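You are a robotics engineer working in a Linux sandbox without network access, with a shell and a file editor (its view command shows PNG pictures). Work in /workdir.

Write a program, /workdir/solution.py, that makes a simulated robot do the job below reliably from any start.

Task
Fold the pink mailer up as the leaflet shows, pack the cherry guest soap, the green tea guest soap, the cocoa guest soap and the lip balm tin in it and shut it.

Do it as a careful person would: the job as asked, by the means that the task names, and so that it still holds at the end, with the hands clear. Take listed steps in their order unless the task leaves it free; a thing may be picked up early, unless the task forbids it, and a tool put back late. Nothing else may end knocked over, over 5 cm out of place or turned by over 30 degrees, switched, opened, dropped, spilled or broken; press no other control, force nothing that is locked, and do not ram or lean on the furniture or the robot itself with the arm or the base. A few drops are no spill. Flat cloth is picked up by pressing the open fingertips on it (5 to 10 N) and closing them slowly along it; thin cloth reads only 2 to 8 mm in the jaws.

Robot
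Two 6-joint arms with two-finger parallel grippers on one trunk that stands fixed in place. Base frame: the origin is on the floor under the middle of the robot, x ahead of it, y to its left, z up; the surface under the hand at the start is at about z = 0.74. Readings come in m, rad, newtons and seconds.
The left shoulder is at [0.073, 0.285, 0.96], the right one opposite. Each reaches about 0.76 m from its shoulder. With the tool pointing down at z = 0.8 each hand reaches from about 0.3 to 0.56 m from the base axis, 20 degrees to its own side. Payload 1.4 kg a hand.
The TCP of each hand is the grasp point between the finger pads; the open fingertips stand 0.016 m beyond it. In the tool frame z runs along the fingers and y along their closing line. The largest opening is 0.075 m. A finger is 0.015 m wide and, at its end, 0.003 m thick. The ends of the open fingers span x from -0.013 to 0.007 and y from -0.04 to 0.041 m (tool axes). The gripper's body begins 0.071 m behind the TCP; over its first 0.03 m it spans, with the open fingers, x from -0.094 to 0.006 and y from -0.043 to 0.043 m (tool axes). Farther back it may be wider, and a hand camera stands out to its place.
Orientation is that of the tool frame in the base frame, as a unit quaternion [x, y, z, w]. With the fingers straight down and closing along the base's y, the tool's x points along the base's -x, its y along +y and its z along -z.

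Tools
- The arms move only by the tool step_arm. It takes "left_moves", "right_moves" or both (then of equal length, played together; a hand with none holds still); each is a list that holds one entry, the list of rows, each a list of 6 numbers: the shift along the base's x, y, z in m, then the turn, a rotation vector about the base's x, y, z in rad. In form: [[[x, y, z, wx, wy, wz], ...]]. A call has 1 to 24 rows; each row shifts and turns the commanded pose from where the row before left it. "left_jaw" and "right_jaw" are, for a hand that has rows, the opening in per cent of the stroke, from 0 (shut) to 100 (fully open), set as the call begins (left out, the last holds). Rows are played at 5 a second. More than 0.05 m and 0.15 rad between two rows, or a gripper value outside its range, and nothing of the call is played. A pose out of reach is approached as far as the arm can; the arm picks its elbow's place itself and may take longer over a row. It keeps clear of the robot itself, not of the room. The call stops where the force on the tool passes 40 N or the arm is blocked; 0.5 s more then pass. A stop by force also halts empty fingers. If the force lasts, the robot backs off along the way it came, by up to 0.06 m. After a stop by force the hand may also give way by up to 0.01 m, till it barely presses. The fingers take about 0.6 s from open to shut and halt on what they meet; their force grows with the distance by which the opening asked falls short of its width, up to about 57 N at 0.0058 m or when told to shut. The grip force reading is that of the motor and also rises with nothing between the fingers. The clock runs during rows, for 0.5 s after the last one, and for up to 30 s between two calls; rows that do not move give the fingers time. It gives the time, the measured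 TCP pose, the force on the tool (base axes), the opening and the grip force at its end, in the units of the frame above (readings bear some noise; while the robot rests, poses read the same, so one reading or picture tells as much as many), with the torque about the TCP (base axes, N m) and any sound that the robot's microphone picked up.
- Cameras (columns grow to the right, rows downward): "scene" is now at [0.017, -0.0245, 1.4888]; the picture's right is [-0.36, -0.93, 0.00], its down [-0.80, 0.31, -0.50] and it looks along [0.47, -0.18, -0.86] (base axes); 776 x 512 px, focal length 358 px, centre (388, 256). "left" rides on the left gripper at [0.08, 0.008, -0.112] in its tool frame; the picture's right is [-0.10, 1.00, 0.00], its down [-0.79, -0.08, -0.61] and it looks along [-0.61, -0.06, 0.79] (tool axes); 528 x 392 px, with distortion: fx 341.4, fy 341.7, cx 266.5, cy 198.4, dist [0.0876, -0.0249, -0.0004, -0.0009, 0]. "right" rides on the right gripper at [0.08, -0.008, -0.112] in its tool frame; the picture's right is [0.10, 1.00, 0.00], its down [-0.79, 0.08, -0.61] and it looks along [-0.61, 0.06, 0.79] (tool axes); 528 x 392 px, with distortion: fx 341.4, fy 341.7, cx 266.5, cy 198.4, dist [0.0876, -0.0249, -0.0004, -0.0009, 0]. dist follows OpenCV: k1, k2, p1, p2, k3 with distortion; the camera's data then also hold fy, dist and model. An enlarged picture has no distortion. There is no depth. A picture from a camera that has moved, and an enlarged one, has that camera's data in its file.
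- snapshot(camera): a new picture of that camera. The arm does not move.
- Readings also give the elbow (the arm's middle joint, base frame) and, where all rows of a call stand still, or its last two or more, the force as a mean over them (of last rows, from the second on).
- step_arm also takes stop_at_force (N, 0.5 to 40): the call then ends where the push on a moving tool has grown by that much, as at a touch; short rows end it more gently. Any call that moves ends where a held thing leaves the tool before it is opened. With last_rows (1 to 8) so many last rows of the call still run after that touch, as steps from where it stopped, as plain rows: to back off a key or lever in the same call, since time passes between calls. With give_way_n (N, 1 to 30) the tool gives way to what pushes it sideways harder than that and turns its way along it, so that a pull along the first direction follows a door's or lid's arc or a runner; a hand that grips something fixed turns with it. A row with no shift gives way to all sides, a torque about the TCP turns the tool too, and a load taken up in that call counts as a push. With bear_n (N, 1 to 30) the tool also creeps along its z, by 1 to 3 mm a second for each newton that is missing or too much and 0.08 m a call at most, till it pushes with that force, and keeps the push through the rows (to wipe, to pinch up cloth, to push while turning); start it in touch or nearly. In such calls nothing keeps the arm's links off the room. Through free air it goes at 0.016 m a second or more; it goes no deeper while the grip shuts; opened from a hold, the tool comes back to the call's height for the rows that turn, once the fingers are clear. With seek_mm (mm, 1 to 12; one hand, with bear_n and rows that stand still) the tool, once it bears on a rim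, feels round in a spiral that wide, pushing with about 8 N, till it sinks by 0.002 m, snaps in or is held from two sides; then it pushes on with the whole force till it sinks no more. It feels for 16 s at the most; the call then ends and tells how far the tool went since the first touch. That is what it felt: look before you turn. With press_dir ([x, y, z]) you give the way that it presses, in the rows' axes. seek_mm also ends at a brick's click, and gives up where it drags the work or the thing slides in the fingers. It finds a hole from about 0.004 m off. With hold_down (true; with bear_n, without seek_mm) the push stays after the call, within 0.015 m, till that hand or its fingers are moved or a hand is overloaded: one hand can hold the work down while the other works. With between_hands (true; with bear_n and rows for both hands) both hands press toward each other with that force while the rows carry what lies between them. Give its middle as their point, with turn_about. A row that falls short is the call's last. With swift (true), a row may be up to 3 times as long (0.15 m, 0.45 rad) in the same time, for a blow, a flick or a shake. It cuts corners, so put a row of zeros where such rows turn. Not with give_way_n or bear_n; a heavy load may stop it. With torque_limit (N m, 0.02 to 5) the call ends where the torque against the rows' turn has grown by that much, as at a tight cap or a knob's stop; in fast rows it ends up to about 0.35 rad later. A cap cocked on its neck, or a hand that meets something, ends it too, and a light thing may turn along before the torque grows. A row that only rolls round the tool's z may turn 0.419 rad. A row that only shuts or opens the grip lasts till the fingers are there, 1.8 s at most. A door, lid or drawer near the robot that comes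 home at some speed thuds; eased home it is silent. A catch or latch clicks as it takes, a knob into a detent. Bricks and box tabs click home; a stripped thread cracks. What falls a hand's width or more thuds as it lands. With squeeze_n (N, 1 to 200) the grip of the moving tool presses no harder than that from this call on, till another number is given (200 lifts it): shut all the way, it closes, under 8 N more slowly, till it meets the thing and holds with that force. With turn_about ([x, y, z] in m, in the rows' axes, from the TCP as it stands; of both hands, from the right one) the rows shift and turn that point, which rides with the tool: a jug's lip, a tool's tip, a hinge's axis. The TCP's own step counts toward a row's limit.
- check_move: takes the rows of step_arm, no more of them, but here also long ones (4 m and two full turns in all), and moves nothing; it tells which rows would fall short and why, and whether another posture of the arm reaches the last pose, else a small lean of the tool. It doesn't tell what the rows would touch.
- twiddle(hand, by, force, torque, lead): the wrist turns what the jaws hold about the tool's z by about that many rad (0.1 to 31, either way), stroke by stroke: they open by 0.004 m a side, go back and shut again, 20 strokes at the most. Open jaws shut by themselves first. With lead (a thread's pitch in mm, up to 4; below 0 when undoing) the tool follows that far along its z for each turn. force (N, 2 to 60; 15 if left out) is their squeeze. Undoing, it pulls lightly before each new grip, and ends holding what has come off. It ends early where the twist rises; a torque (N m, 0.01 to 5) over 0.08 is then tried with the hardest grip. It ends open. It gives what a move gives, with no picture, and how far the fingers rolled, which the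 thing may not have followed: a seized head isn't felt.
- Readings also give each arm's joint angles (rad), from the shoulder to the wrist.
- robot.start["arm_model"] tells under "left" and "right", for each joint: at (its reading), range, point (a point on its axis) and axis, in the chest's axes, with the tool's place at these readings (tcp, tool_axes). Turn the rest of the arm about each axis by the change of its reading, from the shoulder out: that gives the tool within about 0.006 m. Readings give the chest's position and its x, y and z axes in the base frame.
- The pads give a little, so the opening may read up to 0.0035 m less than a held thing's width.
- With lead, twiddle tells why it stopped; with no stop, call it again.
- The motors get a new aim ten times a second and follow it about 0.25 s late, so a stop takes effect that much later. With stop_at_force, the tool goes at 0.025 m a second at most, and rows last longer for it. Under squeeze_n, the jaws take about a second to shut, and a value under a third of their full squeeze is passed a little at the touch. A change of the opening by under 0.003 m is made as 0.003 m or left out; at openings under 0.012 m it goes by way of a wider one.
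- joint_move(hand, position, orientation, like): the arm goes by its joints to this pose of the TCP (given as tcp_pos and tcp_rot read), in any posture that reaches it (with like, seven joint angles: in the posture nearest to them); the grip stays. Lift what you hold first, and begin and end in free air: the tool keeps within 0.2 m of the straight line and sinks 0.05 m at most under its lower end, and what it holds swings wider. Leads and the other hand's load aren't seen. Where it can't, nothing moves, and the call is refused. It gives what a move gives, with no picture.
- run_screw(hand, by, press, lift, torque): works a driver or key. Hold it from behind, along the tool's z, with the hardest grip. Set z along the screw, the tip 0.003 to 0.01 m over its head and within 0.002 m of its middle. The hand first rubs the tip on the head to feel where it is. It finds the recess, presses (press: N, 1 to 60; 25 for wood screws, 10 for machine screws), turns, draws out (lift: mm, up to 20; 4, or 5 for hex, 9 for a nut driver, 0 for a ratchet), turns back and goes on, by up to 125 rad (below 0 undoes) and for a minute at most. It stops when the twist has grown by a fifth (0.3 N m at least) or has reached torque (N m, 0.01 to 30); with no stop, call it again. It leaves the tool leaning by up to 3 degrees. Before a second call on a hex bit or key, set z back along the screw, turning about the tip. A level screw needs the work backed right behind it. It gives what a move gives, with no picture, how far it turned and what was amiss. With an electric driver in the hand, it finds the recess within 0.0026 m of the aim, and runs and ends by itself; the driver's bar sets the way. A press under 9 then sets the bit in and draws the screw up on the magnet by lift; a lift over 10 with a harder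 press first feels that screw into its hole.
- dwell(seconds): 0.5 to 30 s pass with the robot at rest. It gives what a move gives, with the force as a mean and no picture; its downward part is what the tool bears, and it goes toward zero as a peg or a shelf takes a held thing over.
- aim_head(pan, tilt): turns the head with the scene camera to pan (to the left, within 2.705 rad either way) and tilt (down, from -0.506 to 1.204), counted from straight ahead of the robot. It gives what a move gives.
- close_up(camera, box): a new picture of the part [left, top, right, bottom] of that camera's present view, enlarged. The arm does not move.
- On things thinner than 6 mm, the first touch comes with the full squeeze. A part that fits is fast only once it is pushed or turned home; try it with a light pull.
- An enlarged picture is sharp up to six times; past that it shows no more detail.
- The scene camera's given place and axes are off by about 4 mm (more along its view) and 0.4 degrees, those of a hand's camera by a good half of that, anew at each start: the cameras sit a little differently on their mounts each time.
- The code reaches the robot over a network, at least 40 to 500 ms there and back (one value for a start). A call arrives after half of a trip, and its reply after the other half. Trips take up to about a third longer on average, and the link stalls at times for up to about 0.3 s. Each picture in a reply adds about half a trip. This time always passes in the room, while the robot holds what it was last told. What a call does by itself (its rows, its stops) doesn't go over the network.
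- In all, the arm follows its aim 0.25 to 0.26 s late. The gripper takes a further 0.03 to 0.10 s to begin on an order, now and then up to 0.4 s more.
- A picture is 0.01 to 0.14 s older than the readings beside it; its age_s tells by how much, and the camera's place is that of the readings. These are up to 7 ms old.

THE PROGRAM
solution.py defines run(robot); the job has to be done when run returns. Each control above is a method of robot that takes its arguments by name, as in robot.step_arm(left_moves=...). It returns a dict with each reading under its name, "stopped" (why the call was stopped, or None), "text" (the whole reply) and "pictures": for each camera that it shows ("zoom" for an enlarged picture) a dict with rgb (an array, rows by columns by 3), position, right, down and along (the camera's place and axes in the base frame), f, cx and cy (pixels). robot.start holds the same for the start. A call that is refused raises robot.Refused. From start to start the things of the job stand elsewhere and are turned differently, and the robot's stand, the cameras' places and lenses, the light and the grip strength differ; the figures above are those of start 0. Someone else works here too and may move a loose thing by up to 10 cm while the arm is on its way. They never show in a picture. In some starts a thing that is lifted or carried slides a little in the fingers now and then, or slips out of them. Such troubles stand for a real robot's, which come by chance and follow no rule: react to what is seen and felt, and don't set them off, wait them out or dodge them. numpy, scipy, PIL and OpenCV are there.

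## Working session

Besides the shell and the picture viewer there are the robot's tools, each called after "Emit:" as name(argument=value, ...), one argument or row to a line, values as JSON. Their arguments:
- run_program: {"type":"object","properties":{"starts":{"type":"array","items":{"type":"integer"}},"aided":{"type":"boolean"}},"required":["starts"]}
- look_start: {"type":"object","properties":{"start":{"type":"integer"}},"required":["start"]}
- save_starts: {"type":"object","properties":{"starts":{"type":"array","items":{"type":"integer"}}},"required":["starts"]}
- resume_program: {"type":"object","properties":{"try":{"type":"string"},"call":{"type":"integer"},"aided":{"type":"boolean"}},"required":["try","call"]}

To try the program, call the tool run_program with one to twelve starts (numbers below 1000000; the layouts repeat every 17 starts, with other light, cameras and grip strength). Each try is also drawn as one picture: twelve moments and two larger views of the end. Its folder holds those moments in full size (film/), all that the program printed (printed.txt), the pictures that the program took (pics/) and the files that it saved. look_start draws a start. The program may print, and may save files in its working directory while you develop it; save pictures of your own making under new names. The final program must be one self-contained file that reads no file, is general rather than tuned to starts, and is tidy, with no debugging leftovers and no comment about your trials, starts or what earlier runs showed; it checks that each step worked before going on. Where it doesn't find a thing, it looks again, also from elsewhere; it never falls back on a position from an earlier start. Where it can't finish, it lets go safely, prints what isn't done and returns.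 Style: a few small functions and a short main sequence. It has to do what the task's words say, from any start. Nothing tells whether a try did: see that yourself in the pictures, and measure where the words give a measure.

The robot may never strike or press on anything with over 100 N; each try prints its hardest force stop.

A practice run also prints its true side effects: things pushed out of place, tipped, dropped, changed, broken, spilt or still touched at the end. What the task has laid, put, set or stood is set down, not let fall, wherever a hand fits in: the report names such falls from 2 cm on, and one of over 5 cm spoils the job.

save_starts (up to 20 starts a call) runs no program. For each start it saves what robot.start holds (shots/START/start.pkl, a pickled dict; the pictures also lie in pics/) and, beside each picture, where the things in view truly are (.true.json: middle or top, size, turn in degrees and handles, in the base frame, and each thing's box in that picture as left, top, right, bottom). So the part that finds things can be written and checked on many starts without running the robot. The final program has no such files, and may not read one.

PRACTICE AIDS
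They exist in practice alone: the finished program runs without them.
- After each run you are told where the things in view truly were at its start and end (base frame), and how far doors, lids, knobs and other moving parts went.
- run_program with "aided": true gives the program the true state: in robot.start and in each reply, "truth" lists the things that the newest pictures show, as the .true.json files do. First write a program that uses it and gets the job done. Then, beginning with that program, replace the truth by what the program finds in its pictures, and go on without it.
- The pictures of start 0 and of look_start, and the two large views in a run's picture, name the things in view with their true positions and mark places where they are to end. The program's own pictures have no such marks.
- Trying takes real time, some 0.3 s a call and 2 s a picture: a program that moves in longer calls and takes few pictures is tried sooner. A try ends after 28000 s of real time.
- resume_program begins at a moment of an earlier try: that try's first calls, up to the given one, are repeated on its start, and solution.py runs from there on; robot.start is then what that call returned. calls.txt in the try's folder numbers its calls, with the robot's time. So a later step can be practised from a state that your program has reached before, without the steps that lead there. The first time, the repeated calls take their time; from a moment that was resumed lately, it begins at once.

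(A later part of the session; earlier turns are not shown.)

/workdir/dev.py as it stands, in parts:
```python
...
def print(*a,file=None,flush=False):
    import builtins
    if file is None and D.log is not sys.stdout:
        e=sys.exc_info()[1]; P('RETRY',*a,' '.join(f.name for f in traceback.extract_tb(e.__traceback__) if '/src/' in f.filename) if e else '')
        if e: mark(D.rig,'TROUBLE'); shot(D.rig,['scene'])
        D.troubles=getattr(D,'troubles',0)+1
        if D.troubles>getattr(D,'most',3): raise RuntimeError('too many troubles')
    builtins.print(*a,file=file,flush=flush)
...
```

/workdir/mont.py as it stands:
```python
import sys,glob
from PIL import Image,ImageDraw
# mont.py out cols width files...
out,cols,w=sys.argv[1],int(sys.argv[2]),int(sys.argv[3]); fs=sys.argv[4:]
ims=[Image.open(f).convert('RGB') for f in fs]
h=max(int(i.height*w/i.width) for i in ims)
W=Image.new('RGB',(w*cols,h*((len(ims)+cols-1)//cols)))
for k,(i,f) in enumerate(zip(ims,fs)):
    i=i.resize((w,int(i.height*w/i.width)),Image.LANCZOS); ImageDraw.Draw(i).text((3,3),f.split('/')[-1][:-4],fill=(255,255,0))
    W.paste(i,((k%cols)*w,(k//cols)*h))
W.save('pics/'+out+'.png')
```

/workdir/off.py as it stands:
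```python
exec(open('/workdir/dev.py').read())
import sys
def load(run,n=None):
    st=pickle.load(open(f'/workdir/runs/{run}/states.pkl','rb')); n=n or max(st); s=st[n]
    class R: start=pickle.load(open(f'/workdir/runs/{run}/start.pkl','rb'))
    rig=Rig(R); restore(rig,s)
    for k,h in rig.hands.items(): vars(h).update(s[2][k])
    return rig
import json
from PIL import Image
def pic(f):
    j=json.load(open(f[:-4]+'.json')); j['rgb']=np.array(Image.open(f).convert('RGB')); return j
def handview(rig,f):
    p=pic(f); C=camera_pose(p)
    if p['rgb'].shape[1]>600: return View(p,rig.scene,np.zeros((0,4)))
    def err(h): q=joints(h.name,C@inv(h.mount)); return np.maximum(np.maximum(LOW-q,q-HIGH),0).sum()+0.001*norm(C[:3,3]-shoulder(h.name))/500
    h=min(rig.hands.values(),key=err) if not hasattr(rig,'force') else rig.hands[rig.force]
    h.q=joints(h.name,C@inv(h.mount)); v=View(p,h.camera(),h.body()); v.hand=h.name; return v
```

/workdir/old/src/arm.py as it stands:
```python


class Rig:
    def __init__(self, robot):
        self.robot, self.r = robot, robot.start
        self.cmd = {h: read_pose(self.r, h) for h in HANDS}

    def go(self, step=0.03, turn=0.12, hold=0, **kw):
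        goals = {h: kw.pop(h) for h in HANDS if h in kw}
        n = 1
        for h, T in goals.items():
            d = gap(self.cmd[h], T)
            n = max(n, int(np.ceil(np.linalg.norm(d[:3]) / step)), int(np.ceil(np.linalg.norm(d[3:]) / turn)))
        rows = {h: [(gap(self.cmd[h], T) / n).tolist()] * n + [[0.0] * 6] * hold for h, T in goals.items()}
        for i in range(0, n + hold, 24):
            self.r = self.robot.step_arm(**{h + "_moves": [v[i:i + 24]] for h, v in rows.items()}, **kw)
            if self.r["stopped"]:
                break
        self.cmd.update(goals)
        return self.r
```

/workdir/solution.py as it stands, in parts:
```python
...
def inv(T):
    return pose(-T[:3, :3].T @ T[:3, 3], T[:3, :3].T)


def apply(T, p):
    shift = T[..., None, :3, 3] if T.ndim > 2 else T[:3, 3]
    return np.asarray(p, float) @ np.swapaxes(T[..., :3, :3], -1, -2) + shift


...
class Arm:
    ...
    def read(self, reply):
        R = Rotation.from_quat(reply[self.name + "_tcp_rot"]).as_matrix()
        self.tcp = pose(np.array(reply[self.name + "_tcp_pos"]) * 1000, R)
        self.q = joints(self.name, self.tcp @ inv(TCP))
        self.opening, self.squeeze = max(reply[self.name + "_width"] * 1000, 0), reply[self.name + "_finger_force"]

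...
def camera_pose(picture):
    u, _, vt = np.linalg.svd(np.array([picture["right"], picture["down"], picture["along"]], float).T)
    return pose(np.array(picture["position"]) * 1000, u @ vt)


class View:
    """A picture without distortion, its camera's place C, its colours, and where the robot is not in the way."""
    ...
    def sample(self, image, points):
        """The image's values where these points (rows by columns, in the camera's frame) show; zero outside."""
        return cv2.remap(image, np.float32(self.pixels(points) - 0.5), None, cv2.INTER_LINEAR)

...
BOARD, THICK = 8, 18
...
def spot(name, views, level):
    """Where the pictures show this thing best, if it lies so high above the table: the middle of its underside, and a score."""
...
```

View /workdir/pics/end170.png

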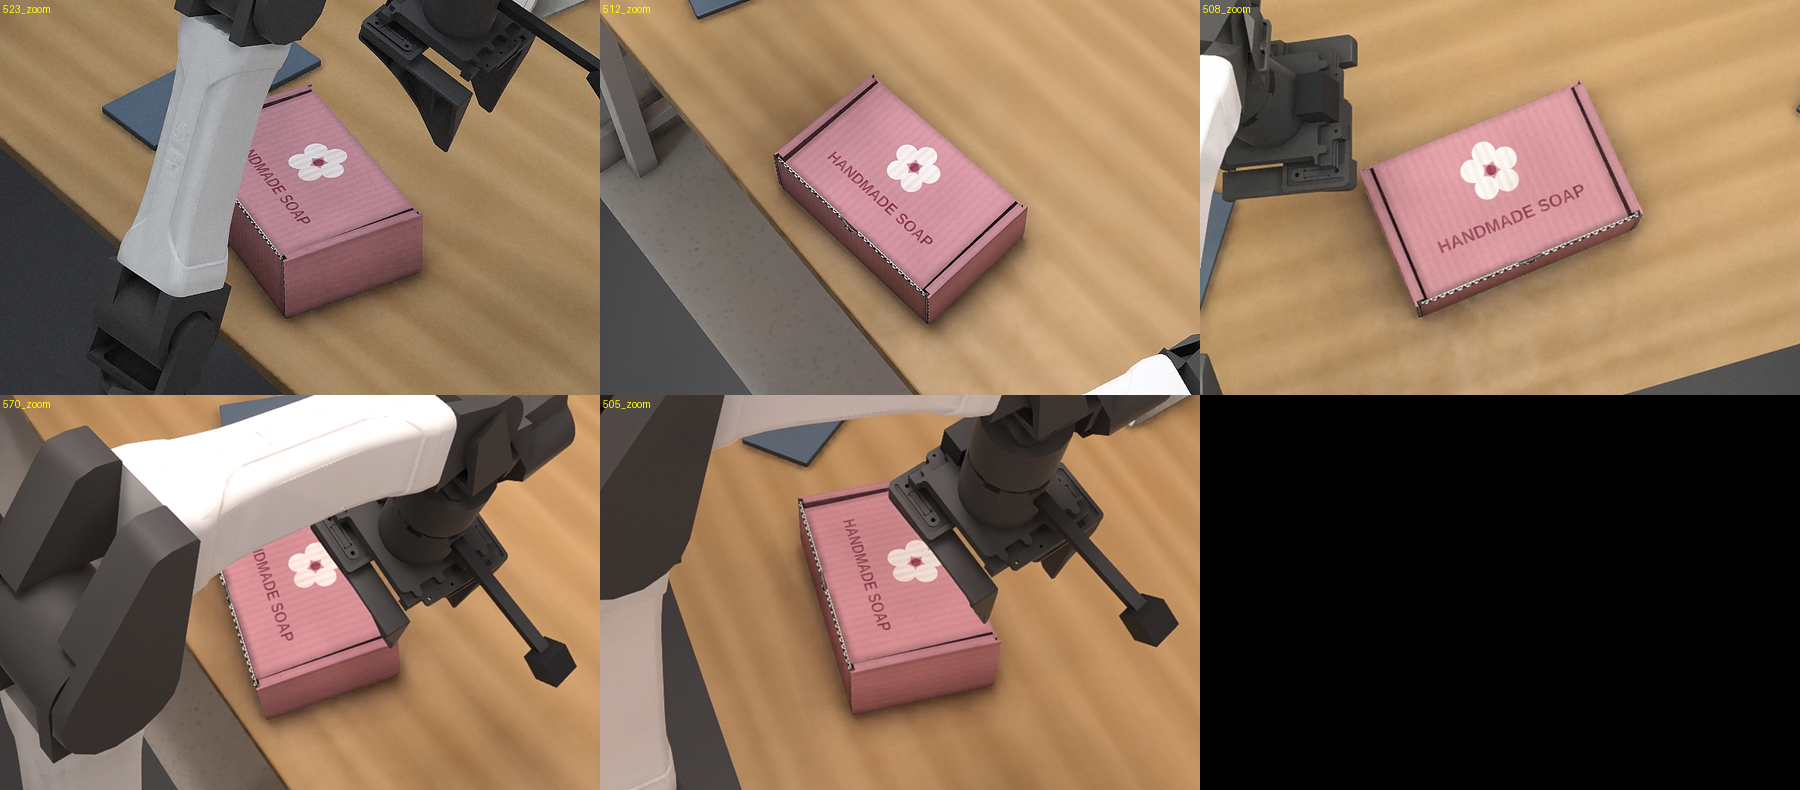

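```bash
cd /workdir && sed -n 1575,1790p solution.py
```

```text
def likeness(view, colour):
    d = sum(((image - middle) / spread) ** 2 for image, middle, spread in zip((view.red, view.blue, view.light), *colour))
    return 1 / (1 + d * d)


def average(image, *zones):
    """For each place, a sum of the image's means over zones around it, each given with its factor."""
    return cv2.filter2D(image, -1, np.float32(sum(factor * zone / zone.sum() for factor, zone in zones)))


def soap_scores(own, band, yaw):
    """How much each place, seen from above, is like the middle of a soap with its white band."""
    u, v, _ = abs(PATCH @ rot(Z, yaw)).transpose(2, 0, 1)
    r = np.maximum(u - 31, v - 21)
    ring, ends, middle = ramp(r, 2, 5) * (r < 11), ramp(r, 1.2, -1.2) * ramp(u, 12, 15), ramp(r, 1.2, -1.2) * ramp(u, 15, 12)
    scores = average(own, (1, ends), (-1, ring)), average(band, (1, middle), (-0.7, ring), (-0.5, ends))
    return np.minimum(*scores) + 0.3 * np.maximum(*scores)


def tin_scores(own, white):
    """The same for the tin: a red disc within a bright rim."""
    r = norm(PATCH)
    rings = np.array([[average(white, (1, ramp(norm(PATCH - rot(Z, a) @ X * radius), 2.6, 0))) for a in range(0, 360, 30)]
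                      for radius in (17.5, 13, 23)])
    rim = ramp(rings[0] - rings[1:].max(0), 0, 0.25).mean(0)
    return np.maximum(average(own, (1, ramp(r, 17, 15)), (-2, ramp(r, 18, 21) * (r < 27))), 0) + 1.2 * rim - 0.2


def spot(name, views, level):
    """Where the pictures show this thing best, if it lies so high above the table: the middle of its underside, and a score."""
    sums = np.zeros((3, *PLAN.shape[:2]), np.float32)
    for view in views:
        points = apply(inv(view.C), PLAN + level * Z)
        weight = view.sample(view.free, points) * (points[..., 2] > 60) * (view.f * (view.C[2, 3] - TABLE) / norm(points) ** 2) ** 2
        white = view.light - view.red if name == TIN else likeness(view, BAND)
        sums += weight * [view.sample(image, points) for image in (likeness(view, COLOURS[name]), white, view.free)]
    images, yaws = sums[:2] / (sums[2] + 0.01), [0] if name == TIN else range(0, 180, 6)
    scores = np.array([tin_scores(*images) if name == TIN else soap_scores(*images, yaw) for yaw in yaws])
    k, i, j = np.unravel_index(scores.argmax(), scores.shape)
    return pose(PLAN[i, j] + (level - THICK) * Z, rot(Z, yaws[k])), scores.max()


def in_box(rig, T):
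    return (abs((inv(rig.M) @ T)[:2, 3]) < [55, 88]).all()


def sight(rig, name, view):
    """Notes the thing's place if the view shows it: on its board, on the bare table or in the box."""
    T, score = spot(name, [view], BOARD)
    around = apply(inv(view.C) @ T, [[rot(Z, a) @ [37, 0, -4] for a in range(0, 360, 20)]])
    level = CARD if in_box(rig, T) else 0 if view.sample(view.wood, around).mean() > 0.4 else BOARD
    if level != BOARD:
        T, score = spot(name, [view], level)
    if score > 0.42:
        rig.goods[name] = T
    return score > 0.42


def find(rig, name):
    """Looks for the thing where it was seen last, then all over the table."""
    last, tried = rig.goods[name][:3, 3], []
    for target in (last, last, *sorted(grid([330, 480], [-440, -220, 0, 220, 440], [TABLE]), key=lambda p: norm(p - last))):
        hand = rig.hands["left" if target[1] > rig.M[1, 3] / 2 else "right"]
        if sight(rig, name, view_from(hand, target, avoid=tried)):
            return
        tried = [hand.q]
    raise Trouble(f"the {name} is not found")


def pack_keys(hand, name):
    """Keys to hover before the thing, take it, lift it, hold it over its slot and lay it there; and their cost.
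    The jaws close across a soap, and in the box from front to back."""
    rig = hand.rig
    yaw, pitch, way, lean = np.radians(grid(range(0, 360, 20 if name == TIN else 180), range(-20, 41, 5), (-90, 90), range(0, 25, 6)).T)
    grip = pose(5 * Z, turns(1, -pitch) @ DOWN)
    taken = Key(hand.local(rig.goods[name] @ pose(ZERO, turns(2, yaw)) @ grip), ZERO, ZERO, ZERO, 70, {})
    slot = pose([*SLOTS[name], CARD] + np.outer(18 * np.sin(lean), Z), turns(1, -lean) @ turns(2, way))
    laid = Key(hand.local(rig.M @ slot @ grip), ZERO, ZERO, ZERO, 42, {})
    cost = 4 * lean + abs(pitch - 0.1) + 0.3 * norm(hand.posture(backed(taken, 55).T) - hand.q)
    return hand.choose([backed(taken, 55), taken, backed(taken, up=85), backed(laid, up=90), laid], cost, mates=())[::2]


def pick(hand, name, width):
    """Takes and lifts the thing after a close look; returns the key that lays it in its slot as it is held."""
    for attempt in range(4):
        hover, taken, lifted, _, laid = pack_keys(hand, name)[0]
        if attempt and norm((hand.posture(hover.T) - hand.aim) * WEIGHTS) < 0.4:
            break
        hand.travel(hand.posture(hover.T), hover.jaw)
        require(attempt < 3 and sight(hand.rig, name, look(hand.rig, hand)), f"the {name} is not where it was")
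    hand.do(backed(taken, 24), keep=0.5, step=20)
    hand.do(taken, keep=1, step=10)
    hand.go(jaw=0, rest=5, squeeze_n=15)
    require(abs(hand.opening - width) < 3.5, f"the {name} is not gripped")
    laid = laid._replace(T=laid.T @ pose((inv(taken.T) @ hand.place())[:3, 3] * [1, 0, 1]), jaw=None)
    hand.fetched = hand.command(lifted), hand.command(taken)
    hand.do(lifted, keep=1)
    require(abs(hand.opening - width) < 5, f"the {name} has slipped out")
    return laid


def pack(rig, name):
    hand, width = min(rig.hands.values(), key=lambda hand: pack_keys(hand, name)[1]), 37 if name == TIN else 41.5
    laid = pick(hand, name, width)
    arrive(hand, backed(laid, up=90))
    for up, keep in ((35, 0.5), (10, 1)):
        require(abs(hand.opening - width) < 5, f"the {name} has slipped out")
        hand.do(backed(laid, up=up), keep=keep, step=20)
    hand.do(laid._replace(force=-2 * Z), keep=1, step=5)
    hand.go(jaw=width + 9, rest=2)
    hand.fetched, rig.goods[name] = None, rig.M @ pose([*SLOTS[name], CARD])
    hand.do(backed(laid, 35), backed(laid, 35, 70), keep=0.7)
    hand.idle = True
    if not sight(rig, name, look(rig, hand)):
        find(rig, name)
    require(in_box(rig, rig.goods[name]), f"the {name} is not in the box")


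def put_back(hand):
    """Sets what the hand still carries down where it was taken."""
    above, down = hand.fetched
    if hand.opening > 30:
        hand.travel(above)
        hand.go(down, step=12)
    hand.fetched = None


def pack_goods(rig):
    for name in SLOTS:
        if name not in rig.packed:
            find(rig, name)
            if not in_box(rig, rig.goods[name]):
                pack(rig, name)
            rig.packed.append(name)


TUCK_GRIPS = grid([283], [-25, 0, 25], range(170, 241, 10), [1, -1])
TUCK_GRIPS = pinch(TUCK_GRIPS[:, :2], *TUCK_GRIPS[:, 2:].T)
TUCK_FOLD = [dict(tuck=tuck, lid=lid) for tuck, lid in ((8, 0), (35, 2), (60, 3), (85, 3))]


def hold_tuck(hand, states):
    """Takes the tuck from above and presses the box down through the upright lid."""
    if hand.held != "tuck":
        take(hand, "tuck", TUCK_GRIPS, states)
    hand.bear(carry(hand, -9 * Z, **states[0]))
    hand.expect(**states[0])


def fold_wing(hand):
    """Overfolds a wing so far that it stays just short of square, and will rub on the side wall."""
    for last in (142, 151, 160):
        first = hand.angle("wing")
        push_round(hand, "wing", [(angle, 189, 91.4 + out, push, off, 0) for angle, out, push, off in (
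            (first, 44, 0, 10), (first + 22, 44, 2.5, 0), (max(55, first + 30), 44, 2.5, 0), (max(88, first + 40), 44, 2.5, 0),
            (122, 42, 2, 0), (last, 40, 2, 0))], 4)
        inspect(hand, wing=20)
        if hand.angle("wing") > 77:
            return
    raise Trouble(f"the {hand.name} wing does not stay in")


def fold_tuck(hand):
    """Bends the tuck forward and holds it so that its crease sets."""
    hand.bearing = None
    hand.do(*[carry(hand, [1.5, 0, -6], -130 * Y, 32 * Z, **state) for state in TUCK_FOLD[1:]], step=20, rest=12)
    hand.do(carry(hand, tuck=50, lid=0), step=20)
    hand.expect(tuck=50, lid=0)
    let_go(hand)


def vee(lid, tuck, pitch, along, more, down):
    """One finger behind the lid and one on the tuck, this far along it: they squeeze the two to a wedge and carry it."""
    def way(angle):
        return rot(-Y, angle) @ Z

    top, out = np.array([64, 0, 64.8]) + 123.7 * way(lid), along * way(lid + tuck) + 1.5 * way(lid + tuck - 90)
    across = way(90 + pitch)
    jaw = max((out @ way(lid + 90) + 1.5) / (across @ way(lid + 90)), out @ across + 1.5) + more
    return key(top + out - across * jaw / 2, tilt(-90, pitch), [-0.3 * down * (lid > 5), 0, -down], jaw=jaw, lid=lid, tuck=tuck)


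def closing_keys(lid=0, tuck=0):
    """The tuck is bent back just enough for its edge to pass inside the front wall: its spring is what keeps the lid shut."""
    return [vee(max(a, lid), max(b, tuck), *row) for a, b, *row in (
        (0, 52, 18, 42, 14, 0), (0, 90, 16, 42, 18, 2), (3, 118, 14, 44, 18, 4), (7, 122, 16, 44, 8, 3), (16, 124, 20, 44, 0, 3),
        (28, 124, 20, 44, 0, 3), (40, 124, 22, 42, 0, 3), (52, 124, 26, 38, 0, 3), (60, 124, 28, 32, 0, 3), (67, 116, 28, 26, 0, 3),
        (75, 112, 20, 22, 0, 3))]


def pressing_keys():
    return [key((u, 0, z), tilt(-90, 8), -down * Z, 30 * Y, jaw=60, lid=85, tuck=92)
            for u, z, down in ((-30, 95, 0), (-36, 80, 3), (-36, 66, 6), (-36, 66, 14))]


def shut_lid(hand):
    """Leads the lid down, unless the tuck is in already, and holds it shut while its crease sets."""
    lid = hand.angle("lid")
    keys = (closing_keys(lid, hand.angle("tuck")) if lid < 70 else []) + pressing_keys()
    arrive(hand, backed(keys[0], 22)._replace(jaw=42))
    for k in keys:
        hand.do(k, jaw=k.jaw, step=12, rest=35 if k is keys[-1] else 1, squeeze_n=200)
    hand.expect(lid=88, tuck=90, wing=90)
    hand.mate.expect(wing=90)
    hand.withdraw(up=70)
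    inspect(hand, 2 * (X + Y), lid=20)
    require(hand.angle("lid") > 84, "the lid does not stay shut")


def lid_cost(hand):
    return worry(np.min([hand.room(hand.posture(k.T), k.jaw, mates=()) for k in closing_keys()], 0))


def end_jobs(closer):
    """What both hands do at the folded box, and what this one does to shut it."""
    def at_tuck(hand, state, v, heading):
```

```bash
cd /workdir && P=runs/170_start258/pics; python3 mont.py m 5 380 $P/364_zoom.png $P/365_zoom.png $P/368_zoom.png $P/370_zoom.png $P/372_zoom.png $P/374_zoom.png $P/376_zoom.png $P/378_zoom.png $P/380_zoom.png $P/383_zoom.png $P/386_zoom.png $P/389_zoom.png $P/391_zoom.png $P/393_zoom.png $P/397_zoom.png $P/398_zoom.png $P/400_zoom.png $P/403_zoom.png $P/411_zoom.png $P/412_zoom.png
```

```text
(no output)
```

View /workdir/pics/m.png

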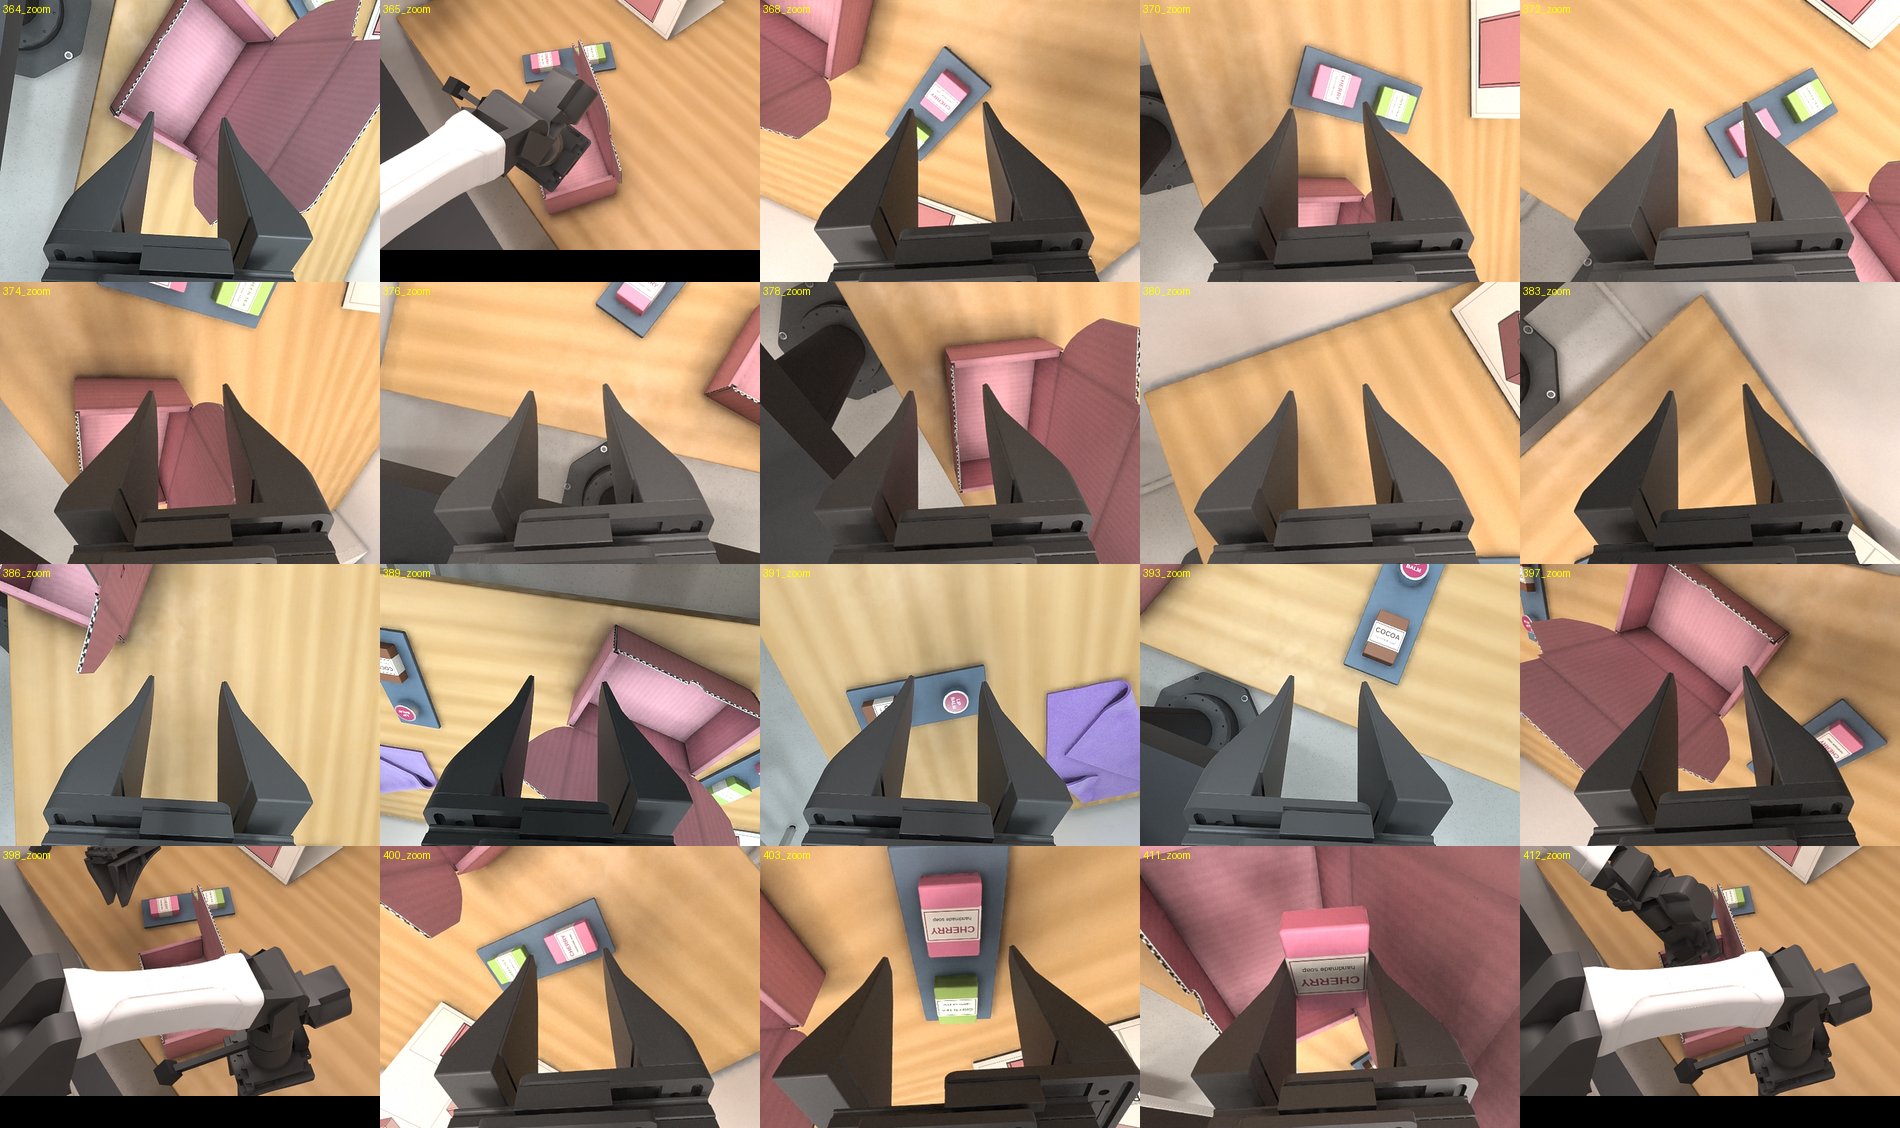

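```bash
cd /workdir && sed -n 1555,1580p solution.py; grep -n "^class View" -A75 solution.py; grep -n "^def look" -A32 solution.py; grep -n "^def attempt" -A30 solution.py; ls *.py | tr '\n' ' '
```

```text
        fold_ears(hand)
        raise_flap(hand)
        roll_over(hand)
    require(close_wall(hand, again) or close_wall(hand, True), f"the {hand.name} inner wall jams")
    lock(hand)
    clamp_side(hand)
    let_go(hand.mate)


# The goods: their place on the box's floor, and their colour and its spread as red, blue and light of a view.
TIN = "lip balm tin"
SLOTS = {"cherry soap": (29, 44), "green tea soap": (-21, 10), "cocoa soap": (29, -44), TIN: (-22, -52)}
COLOURS = {"cherry soap": [(0.47, 0.14, -0.1), (0.11, 0.15, 0.8)], "green tea soap": [(-0.14, -0.51, 0.1), (0.25, 0.25, 0.9)],
           "cocoa soap": [(0.34, -0.21, -0.6), (0.13, 0.1, 0.55)], TIN: [(0.85, 0.3, -0.75), (0.4, 0.28, 0.75)]}
BAND = [(0.06, -0.05, 0.3), (0.14, 0.14, 0.65)]
BOARD, THICK = 8, 18
PLAN = grid(np.arange(150, 800, 2.5), np.arange(-750, 750, 2.5), [TABLE + THICK]).reshape(260, 600, 3)
PATCH = 2.5 * grid(np.arange(-20, 21), np.arange(-20, 21), [0]).reshape(41, 41, 3)


def likeness(view, colour):
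    d = sum(((image - middle) / spread) ** 2 for image, middle, spread in zip((view.red, view.blue, view.light), *colour))
    return 1 / (1 + d * d)


def average(image, *zones):
357:class View:
358-    """A picture without distortion, its camera's place C, its colours, and where the robot is not in the way."""
359-
360-    def __init__(self, picture, C, balls):
361-        self.picture, self.C, self.balls = picture, C, balls
362-        self.f, self.centre = picture["f"], np.array([picture["cx"], picture["cy"]])
363-        logs = np.log(cv2.GaussianBlur(np.float32(picture["rgb"]), (0, 0), 0.8) + 10)
364-        red, blue = logs[..., 0] - logs[..., 1], logs[..., 2] - logs[..., 1]
365-        wood = (red > 0.08) & (red < 0.45) & (blue < -0.2) & (red + blue > -0.3)
366-        usual = np.median(np.r_[np.c_[red[wood], blue[wood], logs[..., 1][wood]][::17], [(0.21, -0.35, 5)]], 0)
367-        self.red, self.blue, self.light = red - float(usual[0] - 0.21), blue - float(usual[1] + 0.35), logs[..., 1] - float(usual[2])
368-        self.red[(picture["rgb"][..., 0] > 248) & (usual[2] > 5.32)] = 0.25
369-        self.pink = ramp(self.red + self.blue, -0.05, 0.29) * ramp(self.red - self.blue, -0.05, 0.05)
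370-        self.wood = np.float32((abs(self.red - 0.23) < 0.12) & (self.blue < -0.23) & (abs(self.red + self.blue + 0.14) < 0.13))
371-        dark = np.uint8((self.light < -0.45) & (self.red < 0.16) & (self.red + self.blue < 0.15))
372-        size = int(np.clip(4 * self.f * C[2, 2] / (TABLE - C[2, 3]), 0, 60)) + 3
373-        dark, hidden = cv2.morphologyEx(dark, cv2.MORPH_OPEN, np.ones((size, size))), np.zeros_like(dark)
374-        for centre, radius in zip(apply(inv(C), balls[:, :3]), balls[:, 3]):
375-            if centre[2] > radius + 0.5 * norm(centre[:2]):
376-                cv2.circle(hidden, np.int32(self.pixels(centre)), int(self.f * radius * norm(centre) / centre[2] ** 2), 1, -1)
377-        self.free, self.clear = (np.float32(1 - cv2.dilate(mask, np.ones((7, 7)))) for mask in (hidden, hidden | dark))
378-        self.pinkness = (2 * self.pink - 1) * self.clear
379-
380-    def pixels(self, points):
381-        return points[..., :2] / np.maximum(points[..., 2:], 1) * self.f + self.centre
382-
383-    def sample(self, image, points):
384-        """The image's values where these points (rows by columns, in the camera's frame) show; zero outside."""
385-        return cv2.remap(image, np.float32(self.pixels(points) - 0.5), None, cv2.INTER_LINEAR)
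386-
387-    def cover(self, M, angles):
388-        """The part of the picture that the mailer covers."""
389-        mask = np.zeros(self.pink.shape, np.uint8)
390-        for name, T in frames(inv(self.C) @ M, angles).items():
391-            corners = apply(T, [(*corner, CARD / 2) for corner in PANELS[name][3]])
392-            if corners[:, 2].min() > 20:
393-                cv2.fillPoly(mask, [np.int32(self.pixels(corners))], 1)
394-        return mask
395-
396-    def match(self, shape, image, parts, reach):
397-        """Looks for the edges of the thing's colour near where they should be, with the parts given in the camera's frame.
398-        Returns the edge points found, the planes of sight through their finds, and how many should have been seen."""
399-        points, along = shape.edges(parts)
400-        mask = self.clear if shape is MAILER else self.free
401-        seen = np.flatnonzero(self.sample(mask, points[None])[0] > 0.99)
402-        across = unit(np.cross(points[seen], along[seen]))
403-        (near, left), (far, right) = (shape.cast(parts, points[seen] + s * across) for s in (-0.4, 0.4))
404-        keep = (left != right) & (np.minimum(near, far) > 1 - 5 / norm(points[seen]))
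405-        seen, across = seen[keep], (across * np.where(left, 1, -1)[:, None])[keep]
406-        if len(seen) < 10:
407-            return seen[:0], across[:0], 0
408-        s = np.arange(-30, 31) * max(reach / 20, 0.5 * np.median(points[seen, 2]) / self.f, 0.3)
409-        line = points[seen, None] + across[:, None] * s[:, None]
410-        values, clear, s = self.sample(image, line), self.sample(mask, line) > 0.99, s[3:-3]
411-        fall = (values[:, :-6] - values[:, 6:]) * (clear[:, :-6] & clear[:, 6:])
412-        best = np.argmax(fall * np.exp(-0.5 * (s / reach) ** 2), 1)
413-        peak = fall[np.arange(len(best)), best]
414-        weight = np.maximum(fall - 0.5 * peak[:, None], 1e-9) * (abs(np.arange(len(s)) - best[:, None]) < 6)
415-        offset = weight @ s / weight.sum(1)
416-        good = (peak > 0.4) & (abs(offset) < 2 * reach)
417-        sight = unit(np.cross(points[seen] + across * offset[:, None], along[seen]))
418-        return seen[good], sight[good], len(seen)
419-
420-
421-def fit(shape, views, images, place, spread, reaches):
422-    """The numbers x for which the thing's parts, at place(x), lie on the edges in the pictures; x is expected within spread.
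423-    Also returns the covariance of x, how many edge points fit, and their share of those that should be seen."""
424-    x, spread = np.zeros(len(spread)), np.array(spread, float)
425-    for reach in reaches:
426-        found = [view.match(shape, image, inv(view.C) @ place(x), reach) for view, image in zip(views, images)]
427-
428-        def misfit(x):
429-            points = shape.edges(place(x))[0]
430-            return np.concatenate([(apply(inv(view.C), points[k]) * sight).sum(1) for view, (k, sight, _) in zip(views, found)])
431-
432-        r, step = misfit(x), 0 * x
779:def look(rig, hand=None, around=None):
780-    """A new view: all that a hand's camera sees, or the scene camera's picture, or its part around these points."""
781-    camera = hand.name if hand else "scene"
782-    first = rig.robot.start["pictures"][camera]
783-    size = np.array(first["rgb"].shape[1::-1])
784-    low, high = np.zeros(2), size
785-    if around is not None:
786-        points = apply(inv(rig.scene), around)
787-        pixels, rim = points[:, :2] / points[:, 2:] * first["f"] + [first["cx"], first["cy"]], 70 * first["f"] / points[:, 2].mean()
788-        low, high = np.clip(pixels.min(0) - rim, 0, size - 80), np.clip(pixels.max(0) + rim, 80, size)
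789-    picture = rig.robot.close_up(camera=camera, box=[int(k) for k in (*low, *high)])["pictures"]["zoom"]
790-    if hand:
791-        hand.q = joints(camera, camera_pose(picture) @ inv(hand.mount))
792-    return View(picture, hand.camera() if hand else rig.scene, np.concatenate([h.body() for h in rig.hands.values()]))
793-
794-
795-def overview(rig):
796-    return look(rig, around=MAILER.edges(panels(rig.M, rig.angles))[0])
797-
798-
799-def viewpoints(hand, targets):
800-    """Joint angles with plenty of room from which the hand's camera sees one of the targets above its fingers."""
801-    sight = ANY_WAY @ hand.mount[:3, :3] @ [0, -0.2, 0.98]
802-    ways, sight = ANY_WAY[sight[:, 2] < -0.6], sight[sight[:, 2] < -0.6]
803-    q = hand.solve(pose(np.array(targets)[:, None] - RANGE * sight - ways @ hand.mount[:3, 3], ways)).reshape(-1, 6)
804-    q = q[((q > LOW + 0.25) & (q < HIGH - 0.25)).all(1)]
805-    return q[(hand.room(q, 75, {}, touching=False) > [0, 45, 90, 45, 50]).all(1) & (hand.balls(q, 75)[..., 0].max(1) < 560)]
806-
807-
808-def unlike(q, start, count):
809-    """So many of these joint angles, as unlike each other as can be, in a short order from start."""
810-    chosen = [start]
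811-    for _ in range(min(count, len(q))):
1908:def attempt(rig, step):
1909-    """Tries a step until it has worked, each time from what is seen anew. Tells whether it has."""
1910-    for count in range(5):
1911-        try:
1912-            if count and rig.goods:
1913-                take_stock(rig)
1914-            step(rig)
1915-            return True
1916-        except (Trouble, ValueError, IndexError, cv2.error) as trouble:
1917-            print(f"Trouble: {trouble}.")
1918-            clear_hands(rig, keep_hold=count < 3)
1919-    return False
1920-
1921-
1922-def run(robot):
1923-    rig = Rig(robot)
1924-    steps = [(find_things, "finding the mailer"), (fold_box, "folding it"), (pack_goods, "packing it"), (close_box, "shutting it")]
1925-    while steps and attempt(rig, steps[0][0]):
1926-        steps.pop(0)
1927-    clear_hands(rig, keep_hold=False)
1928-    print("Not done: " + ", ".join(what for _, what in steps) + "." if steps else "The mailer is folded, packed and shut.")
calfit.py caltest.py dev.py e1.py ed.py exp.py fitbody.py fitcol.py fitcol2.py gd2.py gdata.py geo.py lay.py mock.py mont.py off.py offcal.py p1.py p2.py p3.py p4.py p5.py p6.py p7.py p8.py solution.py solution_169.py stiff.py stiff2.py stiff3.py t.py t1.py t10.py t11.py t12.py t13.py t14.py t15.py t16.py t2.py t20.py t21.py t22.py t23.py t24.py t25.py t3.py t4.py t5.py t6.py t7.py t8.py t9.py tab.py tend.py topview.py tv.py vis.py 
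```

```bash
cd /workdir && cat runs/170_start258/pics/368_zoom.json; echo; sed -n 330,365p runs/170_start258/calls.txt | cut -c1-200; cat dev.py | head -80
```

```text
{"position": [0.2767, 0.2246, 1.0562], "right": [-0.181, 0.914, -0.363], "down": [0.7748, 0.3598, 0.5198], "along": [0.6058, -0.1872, -0.7733], "f": 351.2, "cx": 265.8, "cy": 198.3, "age_s": 0.019}
330 540.5 s close_up
331 543.1 s step_arm
332 543.1 s close_up
333 546.4 s step_arm
334 546.4 s close_up
335 548.8 s step_arm
336 548.9 s close_up
337 552.0 s step_arm
338 552.1 s close_up
339 554.9 s step_arm
340 555.9 s step_arm
341 556.0 s close_up
342 559.2 s step_arm
343 562.0 s step_arm
344 562.1 s close_up
345 566.2 s step_arm
346 566.3 s close_up
347 569.0 s step_arm
348 569.0 s close_up
349 572.0 s step_arm
350 574.8 s step_arm
351 576.6 s step_arm
352 576.6 s close_up
353 576.8 s close_up
354 579.7 s step_arm
355 579.8 s close_up
356 582.6 s step_arm
357 582.6 s close_up
358 584.2 s step_arm
359 585.5 s step_arm
360 589.2 s step_arm
361 590.4 s step_arm
362 593.0 s step_arm
363 597.0 s step_arm
364 599.2 s step_arm
365 599.3 s close_up
import glob,pickle,os,copy,time,sys,traceback,inspect as _ins
for _f in sorted(glob.glob('/workdir/src/*.py')): exec(compile(open(_f).read(),_f,'exec'))
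np.set_printoptions(precision=1,suppress=True,linewidth=220)
SN={'front':'F','back':'B','lid':'L','tuck':'T'}
for _h in SIDE:
    for _a,_b in (('outer','o'),('top','t'),('inner','i'),('front_ear','fe'),('back_ear','be'),('wing','w')): SN[f'{_h}_{_a}']=_h[0]+_b
def tname(n):
    n=n[12:].replace(' wall','').replace('lid wing','wing'); return 'tuck' if 'tuck' in n else n.replace(' ','_')
def xyy(M): return np.array([M[0,3],M[1,3],azimuth(M[:3,0])])
def iv(v): return '['+' '.join(f'{x:.0f}' for x in v)+']'
class D: film=(); when=lambda who:True; log=sys.stdout; n=0; rig=None; seen={}; shown={}; mt=None; lastmt=None; items={}; t0=time.time(); gauge=np.zeros(3); states={}
def P(*a): print(*a,file=D.log,flush=True)
def caller():
    fr=[f.name for f in traceback.extract_stack() if '/src/' in f.filename and f.name not in ('send','play','go','do','bear','<lambda>','<listcomp>')]
    return '/'.join(fr[-2:])
def truth(r):
    for t in r.get('truth') or []:
        if t['name']=='pink mailer': D.mt=(round(t['centre'][0]*1e3),round(t['centre'][1]*1e3),round(t['yaw']+90),round(t['tilt']))
        elif 'now' in t: D.seen[tname(t['name'])]=t['now']
        elif ('soap' in t['name'] or 'tin' in t['name'] or 'board' in t['name']) and 'centre' in t and 'goal' not in t['name']: D.items[t['name']]=(*np.round(np.array(t['centre'])*1e3),t['yaw']+90,t['tilt'])
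def changes():
    c={k:v for k,v in D.seen.items() if abs(v-D.shown.get(k,0))>1.4}; D.shown.update(c)
    o=' '.join(f'{SN.get(k,k)}={v:.0f}' for k,v in c.items())
    if D.mt and (D.lastmt is None or max(abs(np.array(D.mt)-D.lastmt))>1): o+=f' M{iv(D.mt)}'; D.lastmt=D.mt
    for k,v in D.items.items():
        if k in D.shown and max(abs(np.array(v)-D.shown[k]))>3: o+=f' {k[:5]}{iv(v)}'; D.shown[k]=v
        D.shown.setdefault(k,v)
    return o
class Spy:
    def __init__(s,robot): s.robot,s.start,s.Refused=robot,robot.start,robot.Refused; truth(s.start)
    def __getattr__(s,k):
        def f(**kw):
            D.n+=1; r=getattr(s.robot,k)(**kw); truth(r); return r
        return f
_send=Rig.send
def shot(s,cams=None):
    for cam in cams or D.film:
        if cam=='scene':
            first=s.robot.start['pictures']['scene']; p=apply(inv(s.scene)@s.M,grid([-130,260],[-230,230],[0,170])); px=p[:,:2]/p[:,2:]*first['f']+[first['cx'],first['cy']]
            size=np.array(first['rgb'].shape[1::-1]); box=[*np.clip(px.min(0),0,size-80),*np.clip(px.max(0),80,size)]
        else: box=[0,0,528,392]
        n=D.n; cv2.imwrite(f'f{n:03d}{cam[0]}.png',s.robot.close_up(camera=cam,box=[int(k) for k in box])['pictures']['zoom']['rgb'][...,::-1])
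def send(s,aims,**kw):
    r=_send(s,aims,**kw); c=changes(); who=caller()
    if 'travel' in who:
        for h in aims:
            if abs((h.aim-h.q)/FRICTION).max()>5: P('   OFF',h.name[0],np.degrees(h.aim-h.q))
        if not c and not r and 'reach' not in s.reply['text'] and 'leant' not in s.reply['text']: return r
    if r and 'left the tool' not in r:
        P('   STOPPED',*[f'{h.name[0]} q{iv(np.degrees(h.q))} aim{iv(np.degrees(p[-1]))}' for h,p in aims.items()],[k for k in s.reply if ' ' in k and len(k)>20])
        if 'reach' in r:
            h,p=next(iter(aims.items())); A,B=chain(h.name,np.array([h.q,p[-1]]))[6]@TCP
            P('   CHECK',s.robot.check_move(**{h.name+'_moves':[[(gap(A,B)/[1000,1000,1000,1,1,1]).tolist()]]})['text'][:400].replace('\n',' '))
    odd=[l for l in s.reply['text'].split('\n') if ('reach' in l or 'leant' in l or 'short' in l or 'itself' in l) and 'pink' not in l]
    if odd: P('   NOTE',' | '.join(odd)[:330])
    o=f'{D.n} {who} '
    for i,h in enumerate(aims):
        F=(h.push()@(s.M@h.mirror)[:3,:3])
        if i==0 or h.bearing is None: o+=f"{h.name[0]}{iv(h.place()[:3,3])}P{iv(F)}"+(f"w{h.opening:.1f}/{h.squeeze:.0f} " if 1<h.opening<72 else ' ')
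    P(o+c+(f' STOP {r[:200]}' if r else '')+(f" [{s.reply['heard']}]" if s.reply.get('heard') else ''))
    lag=max(abs(h.aim-h.q).max() for h in s.hands.values())
    if lag>0.16: P(f'   LAG {lag:.2f}')
    if D.film and D.when(who): shot(s)
    return r
Rig.send=send
_renew=Hand.renew_aim
def renew(s):
    a=np.degrees(s.aim-s.q); _renew(s); P('   RENEW',s.name[0],caller(),a,np.degrees(s.aim-s.q),changes())
Hand.renew_aim=renew
_track=track
def track(rig,views,loose={}):
    global fit
    f0=fit; res=[]
    def spyfit(*a): r=f0(*a); res.append(f'{r[2]}/{r[3]:.2f}'); return r
    fit=spyfit; before=xyy(rig.M)
    try: ok=_track(rig,views,loose)
    finally: fit=f0
    err=xyy(rig.M)-np.array(D.mt[:3])-D.gauge if D.mt else 0
    bad=' '.join(f'{SN[k]}{rig.angles.get(k,0):.0f}({v:.0f})' for k,v in D.seen.items() if abs(rig.angles.get(k,0)-v)>5 or k in loose)
    P(f'{D.n} track {"" if ok else "FAIL"}',*res,'moved',iv(xyy(rig.M)-before),'err',err,bad,changes())
```

```bash
cd /workdir && cat gdata.py | head -60; echo ------; cat gd2.py | head -60; echo -----; cat fitcol2.py | head -70; grep -n "^def camera_pose" -A6 solution.py
```

```text
exec(open('/workdir/dev.py').read())
from lay import L
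def sets():
    """(label, views, true poses with the origin in the middle of the underside)"""
    for run in sorted(glob.glob('/workdir/runs/1[3-9][0-9]_start*/survey.pkl')):
        n=int(run.split('start')[1].split('/')[0])
        M,items,vs=pickle.load(open(run,'rb')); t=L[n%17]['pink mailer']
        G=M@inv(pose([*np.array(t['centre'][:2])*1e3,740],rot(Z,t['yaw']+90)))
        yield run.split('/')[-2],[View(*v) for v in vs],{k:G@pose(np.array(v[:3])-9*Z,rot(Z,v[3])) for k,v in items.items() if 'board' not in k},M
------
exec(open('/workdir/off.py').read())
from lay import L
data=[]
for d in sorted(glob.glob('/workdir/runs/1[3-9][0-9]_start*')):
    run_=d.split('/')[-1]
    if not os.path.exists(d+'/survey.pkl') or '=== ' not in open(d+'/log.txt').read(): continue
    log=open(d+'/log.txt').read()
    if ' pack t=' not in log: continue
    n=int(run_.split('start')[1]); M,items,_=pickle.load(open(d+'/survey.pkl','rb')); t=L[n%17]['pink mailer']
    G=M@inv(pose([*np.array(t['centre'][:2])*1e3,740],rot(Z,t['yaw']+90)))
    st=pickle.load(open(d+'/states.pkl','rb')); first=int(re.search(r'=== (\d+) pack t',log)[1])
    end=re.search(r'=== (\d+) fold_wing',log); end=int(end[1]) if end else 9999
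    rig=load(run_,first)
    calls=[int(l.split()[0]) for l in open(d+'/calls.txt') if 'close_up' in l]; fs=sorted(glob.glob(d+'/pics/*_zoom.png'))
    ident={h:[pic(fs[i])[k] for k in ('f','cx','cy')] for i,h in enumerate(SIDE)}
    ch=[(int(l.split()[0]),m[1],[float(x) for x in m[2].split()]) for l in log.split('\n') for m in re.finditer(r' (cherr|green|cocoa|lip b)\[(.*?)\]',l) if l[0].isdigit()]
    k0=len(data)
    for c,f in zip(calls,fs):
        if not first-6<c<end: continue
        p=pic(f)
        if p['rgb'].shape[1]>600: continue
        key_=[p[k] for k in ('f','cx','cy')]; hs=[h for h in SIDE if ident[h]==key_]
        if len(hs)==1: rig.force=hs[0]
        elif hasattr(rig,'force'): del rig.force
        v=handview(rig,f)
        cur={s:list(x) for k,x in items.items() for s in SLOTS if k[:5]==s[:5] and "board" not in k}
        for cn,nm,val in ch:
            if cn<=c:
                for k in cur:
                    if k[:5]==nm: cur[k]=val
        mk=max(k for k in st if k<=max(c,first))
        data.append((f,(v.picture,v.C,v.balls),{k:G@pose(np.array(x[:3])-9*Z,rot(Z,x[3])) for k,x in cur.items()},st[mk][0]['M']))
    print(run_,len(data)-k0,ident['left']==ident['right'])
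pickle.dump(data,open('gd2.pkl','wb'))
-----
exec(open('fitcol.py').read().split("d=dist(S[:,1:5]); print('init'")[0])
A,B,J=A[K],B[K],J[K]
def run(S0,label):
    S0=np.array(S0,float); fr=S0[:,0].astype(int); n=len(S0); P=S0[:,1:5].copy()
    RA,pA,RB,pB=A[:,fr][...,:3,:3],A[:,fr][...,:3,3]*1e3,B[:,fr][...,:3,:3],B[:,fr][...,:3,3]*1e3
    def ev(x):
        P=x.reshape(n,4); a=np.einsum('nsij,sj->nsi',RA,P[:,:3])+pA; b=np.einsum('nsij,sj->nsi',RB,P[:,:3])+pB
        V=a[:,:,None]-b[:,None]; L=np.linalg.norm(V,axis=-1); D=(L-P[:,3][:,None]-P[:,3]).reshape(len(a),-1); k=D.argmin(1); i,j=k//n,k%n; m=np.arange(len(a))
        u=V[m,i,j]/L[m,i,j][:,None]; G=np.zeros((len(a),n,4)); G[m,i,:3]+=np.einsum('ni,nij->nj',u,RA[m,i]); G[m,j,:3]-=np.einsum('ni,nij->nj',u,RB[m,j]); G[m,i,3]-=1; G[m,j,3]-=1
        return D[m,k],G.reshape(len(a),-1),i,j
    x0=P.ravel()
    r=least_squares(lambda x:np.r_[ev(x)[0],(x-x0)/10],x0,lambda x:np.vstack([ev(x)[1],np.eye(4*n)/10]),loss='soft_l1',f_scale=2,max_nfev=80)
    d,_,i,j=ev(r.x); print(label,np.percentile(d,[0,2,10,50,90,98,100])); print('  ',np.c_[fr,r.x.reshape(n,4),np.bincount(np.r_[i,j],minlength=n)].round().astype(int).tolist()); return d,i,j
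arm=[(1,-50,0,0,42),(1,-35,0,-35,40),(1,0,0,-75,48),(2,0,0,-55,42),(2,0,0,-110,42),(0,-44,0,-115,42),(0,-44,0,-160,42)]
body=[(0,x,y,-85,28) for x in(-15,-73) for y in(-25,25)]
fin=[(0,0,0,10,14),(0,-12,0,-22,25)]+[(0,x,y,-58,25) for x in(-12,-45,-80) for y in(-10,10)]
cam=[(0,80,0,-115,30),(0,35,0,-120,20)]
if __name__=='__main__':
  run(arm,'arm');run(arm+body,'arm body');run(arm+body+cam,'arm body cam');run(arm+body+fin,'arm body fin');run(arm+body+fin+cam,'all')
352:def camera_pose(picture):
353-    u, _, vt = np.linalg.svd(np.array([picture["right"], picture["down"], picture["along"]], float).T)
354-    return pose(np.array(picture["position"]) * 1000, u @ vt)
355-
356-
357-class View:
358-    """A picture without distortion, its camera's place C, its colours, and where the robot is not in the way."""
```

```bash
cd /workdir && cat > sc1.py <<'E'
import json,sys,numpy as np,cv2
exec(open('solution.py').read())
def load(p):
    d=json.load(open(p.replace('.png','.json'))); d['rgb']=cv2.imread(p)[...,::-1].copy()
    return View(d,camera_pose(d),np.zeros((0,4)))
if __name__=='__main__':
  for n in (368,370,372,400,403):
    v=load(f'runs/170_start258/pics/{n}_zoom.png')
    T,s=spot('cherry soap',[v],BOARD)
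    pts=apply(inv(v.C)@T,[[[u,w,THICK] for u in (-25,-21,21,25) for w in (-12,0,12)]])
    b=apply(inv(v.C)@T,[[[u,w,THICK] for u in (-8,0,8) for w in (-12,0,12)]])
    print(n,round(float(s),2),T[:3,3].round(),[np.median(v.sample(i,pts)).round(2) for i in (v.red,v.blue,v.light)],np.median(v.sample(np.float32(v.picture['rgb']),pts)[0],0),'band',[np.median(v.sample(i,b)).round(2) for i in (v.red,v.blue,v.light)],np.median(v.sample(np.float32(v.picture['rgb']),b)[0],0))
E
python3 sc1.py
```

```text
368 0.29 [435. 130. 748.] [np.float32(0.23), np.float32(0.12), np.float32(0.06)] [250.77295 195.5625  221.8418 ] band [np.float32(0.03), np.float32(0.01), np.float32(0.23)] [250.25195 238.06348 240.24316]
370 0.3 [435. 150. 748.] [np.float32(0.23), np.float32(0.1), np.float32(0.04)] [254.63867 196.50195 222.     ] band [np.float32(-0.01), np.float32(-0.01), np.float32(0.27)] [254.73145 254.46289 254.1875 ]
372 0.11 [235. 288. 748.] [np.float32(0.03), np.float32(-0.04), np.float32(-0.04)] [83.15625  77.734375 64.365234] band [np.float32(0.06), np.float32(-0.07), np.float32(-0.23)] [168.07031 156.      142.85156]
400 0.71 [438. 132. 748.] [np.float32(0.36), np.float32(0.12), np.float32(-0.04)] [254.43652 170.63086 193.79688] band [np.float32(-0.02), np.float32(-0.0), np.float32(0.33)] [255.      254.38086 253.47266]
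403 0.96 [442. 140. 748.] [np.float32(0.5), np.float32(0.15), np.float32(-0.35)] [210.12012 119.81445 139.44287] band [np.float32(0.04), np.float32(-0.07), np.float32(0.1)] [210.67969 195.88672 180.06738]
```

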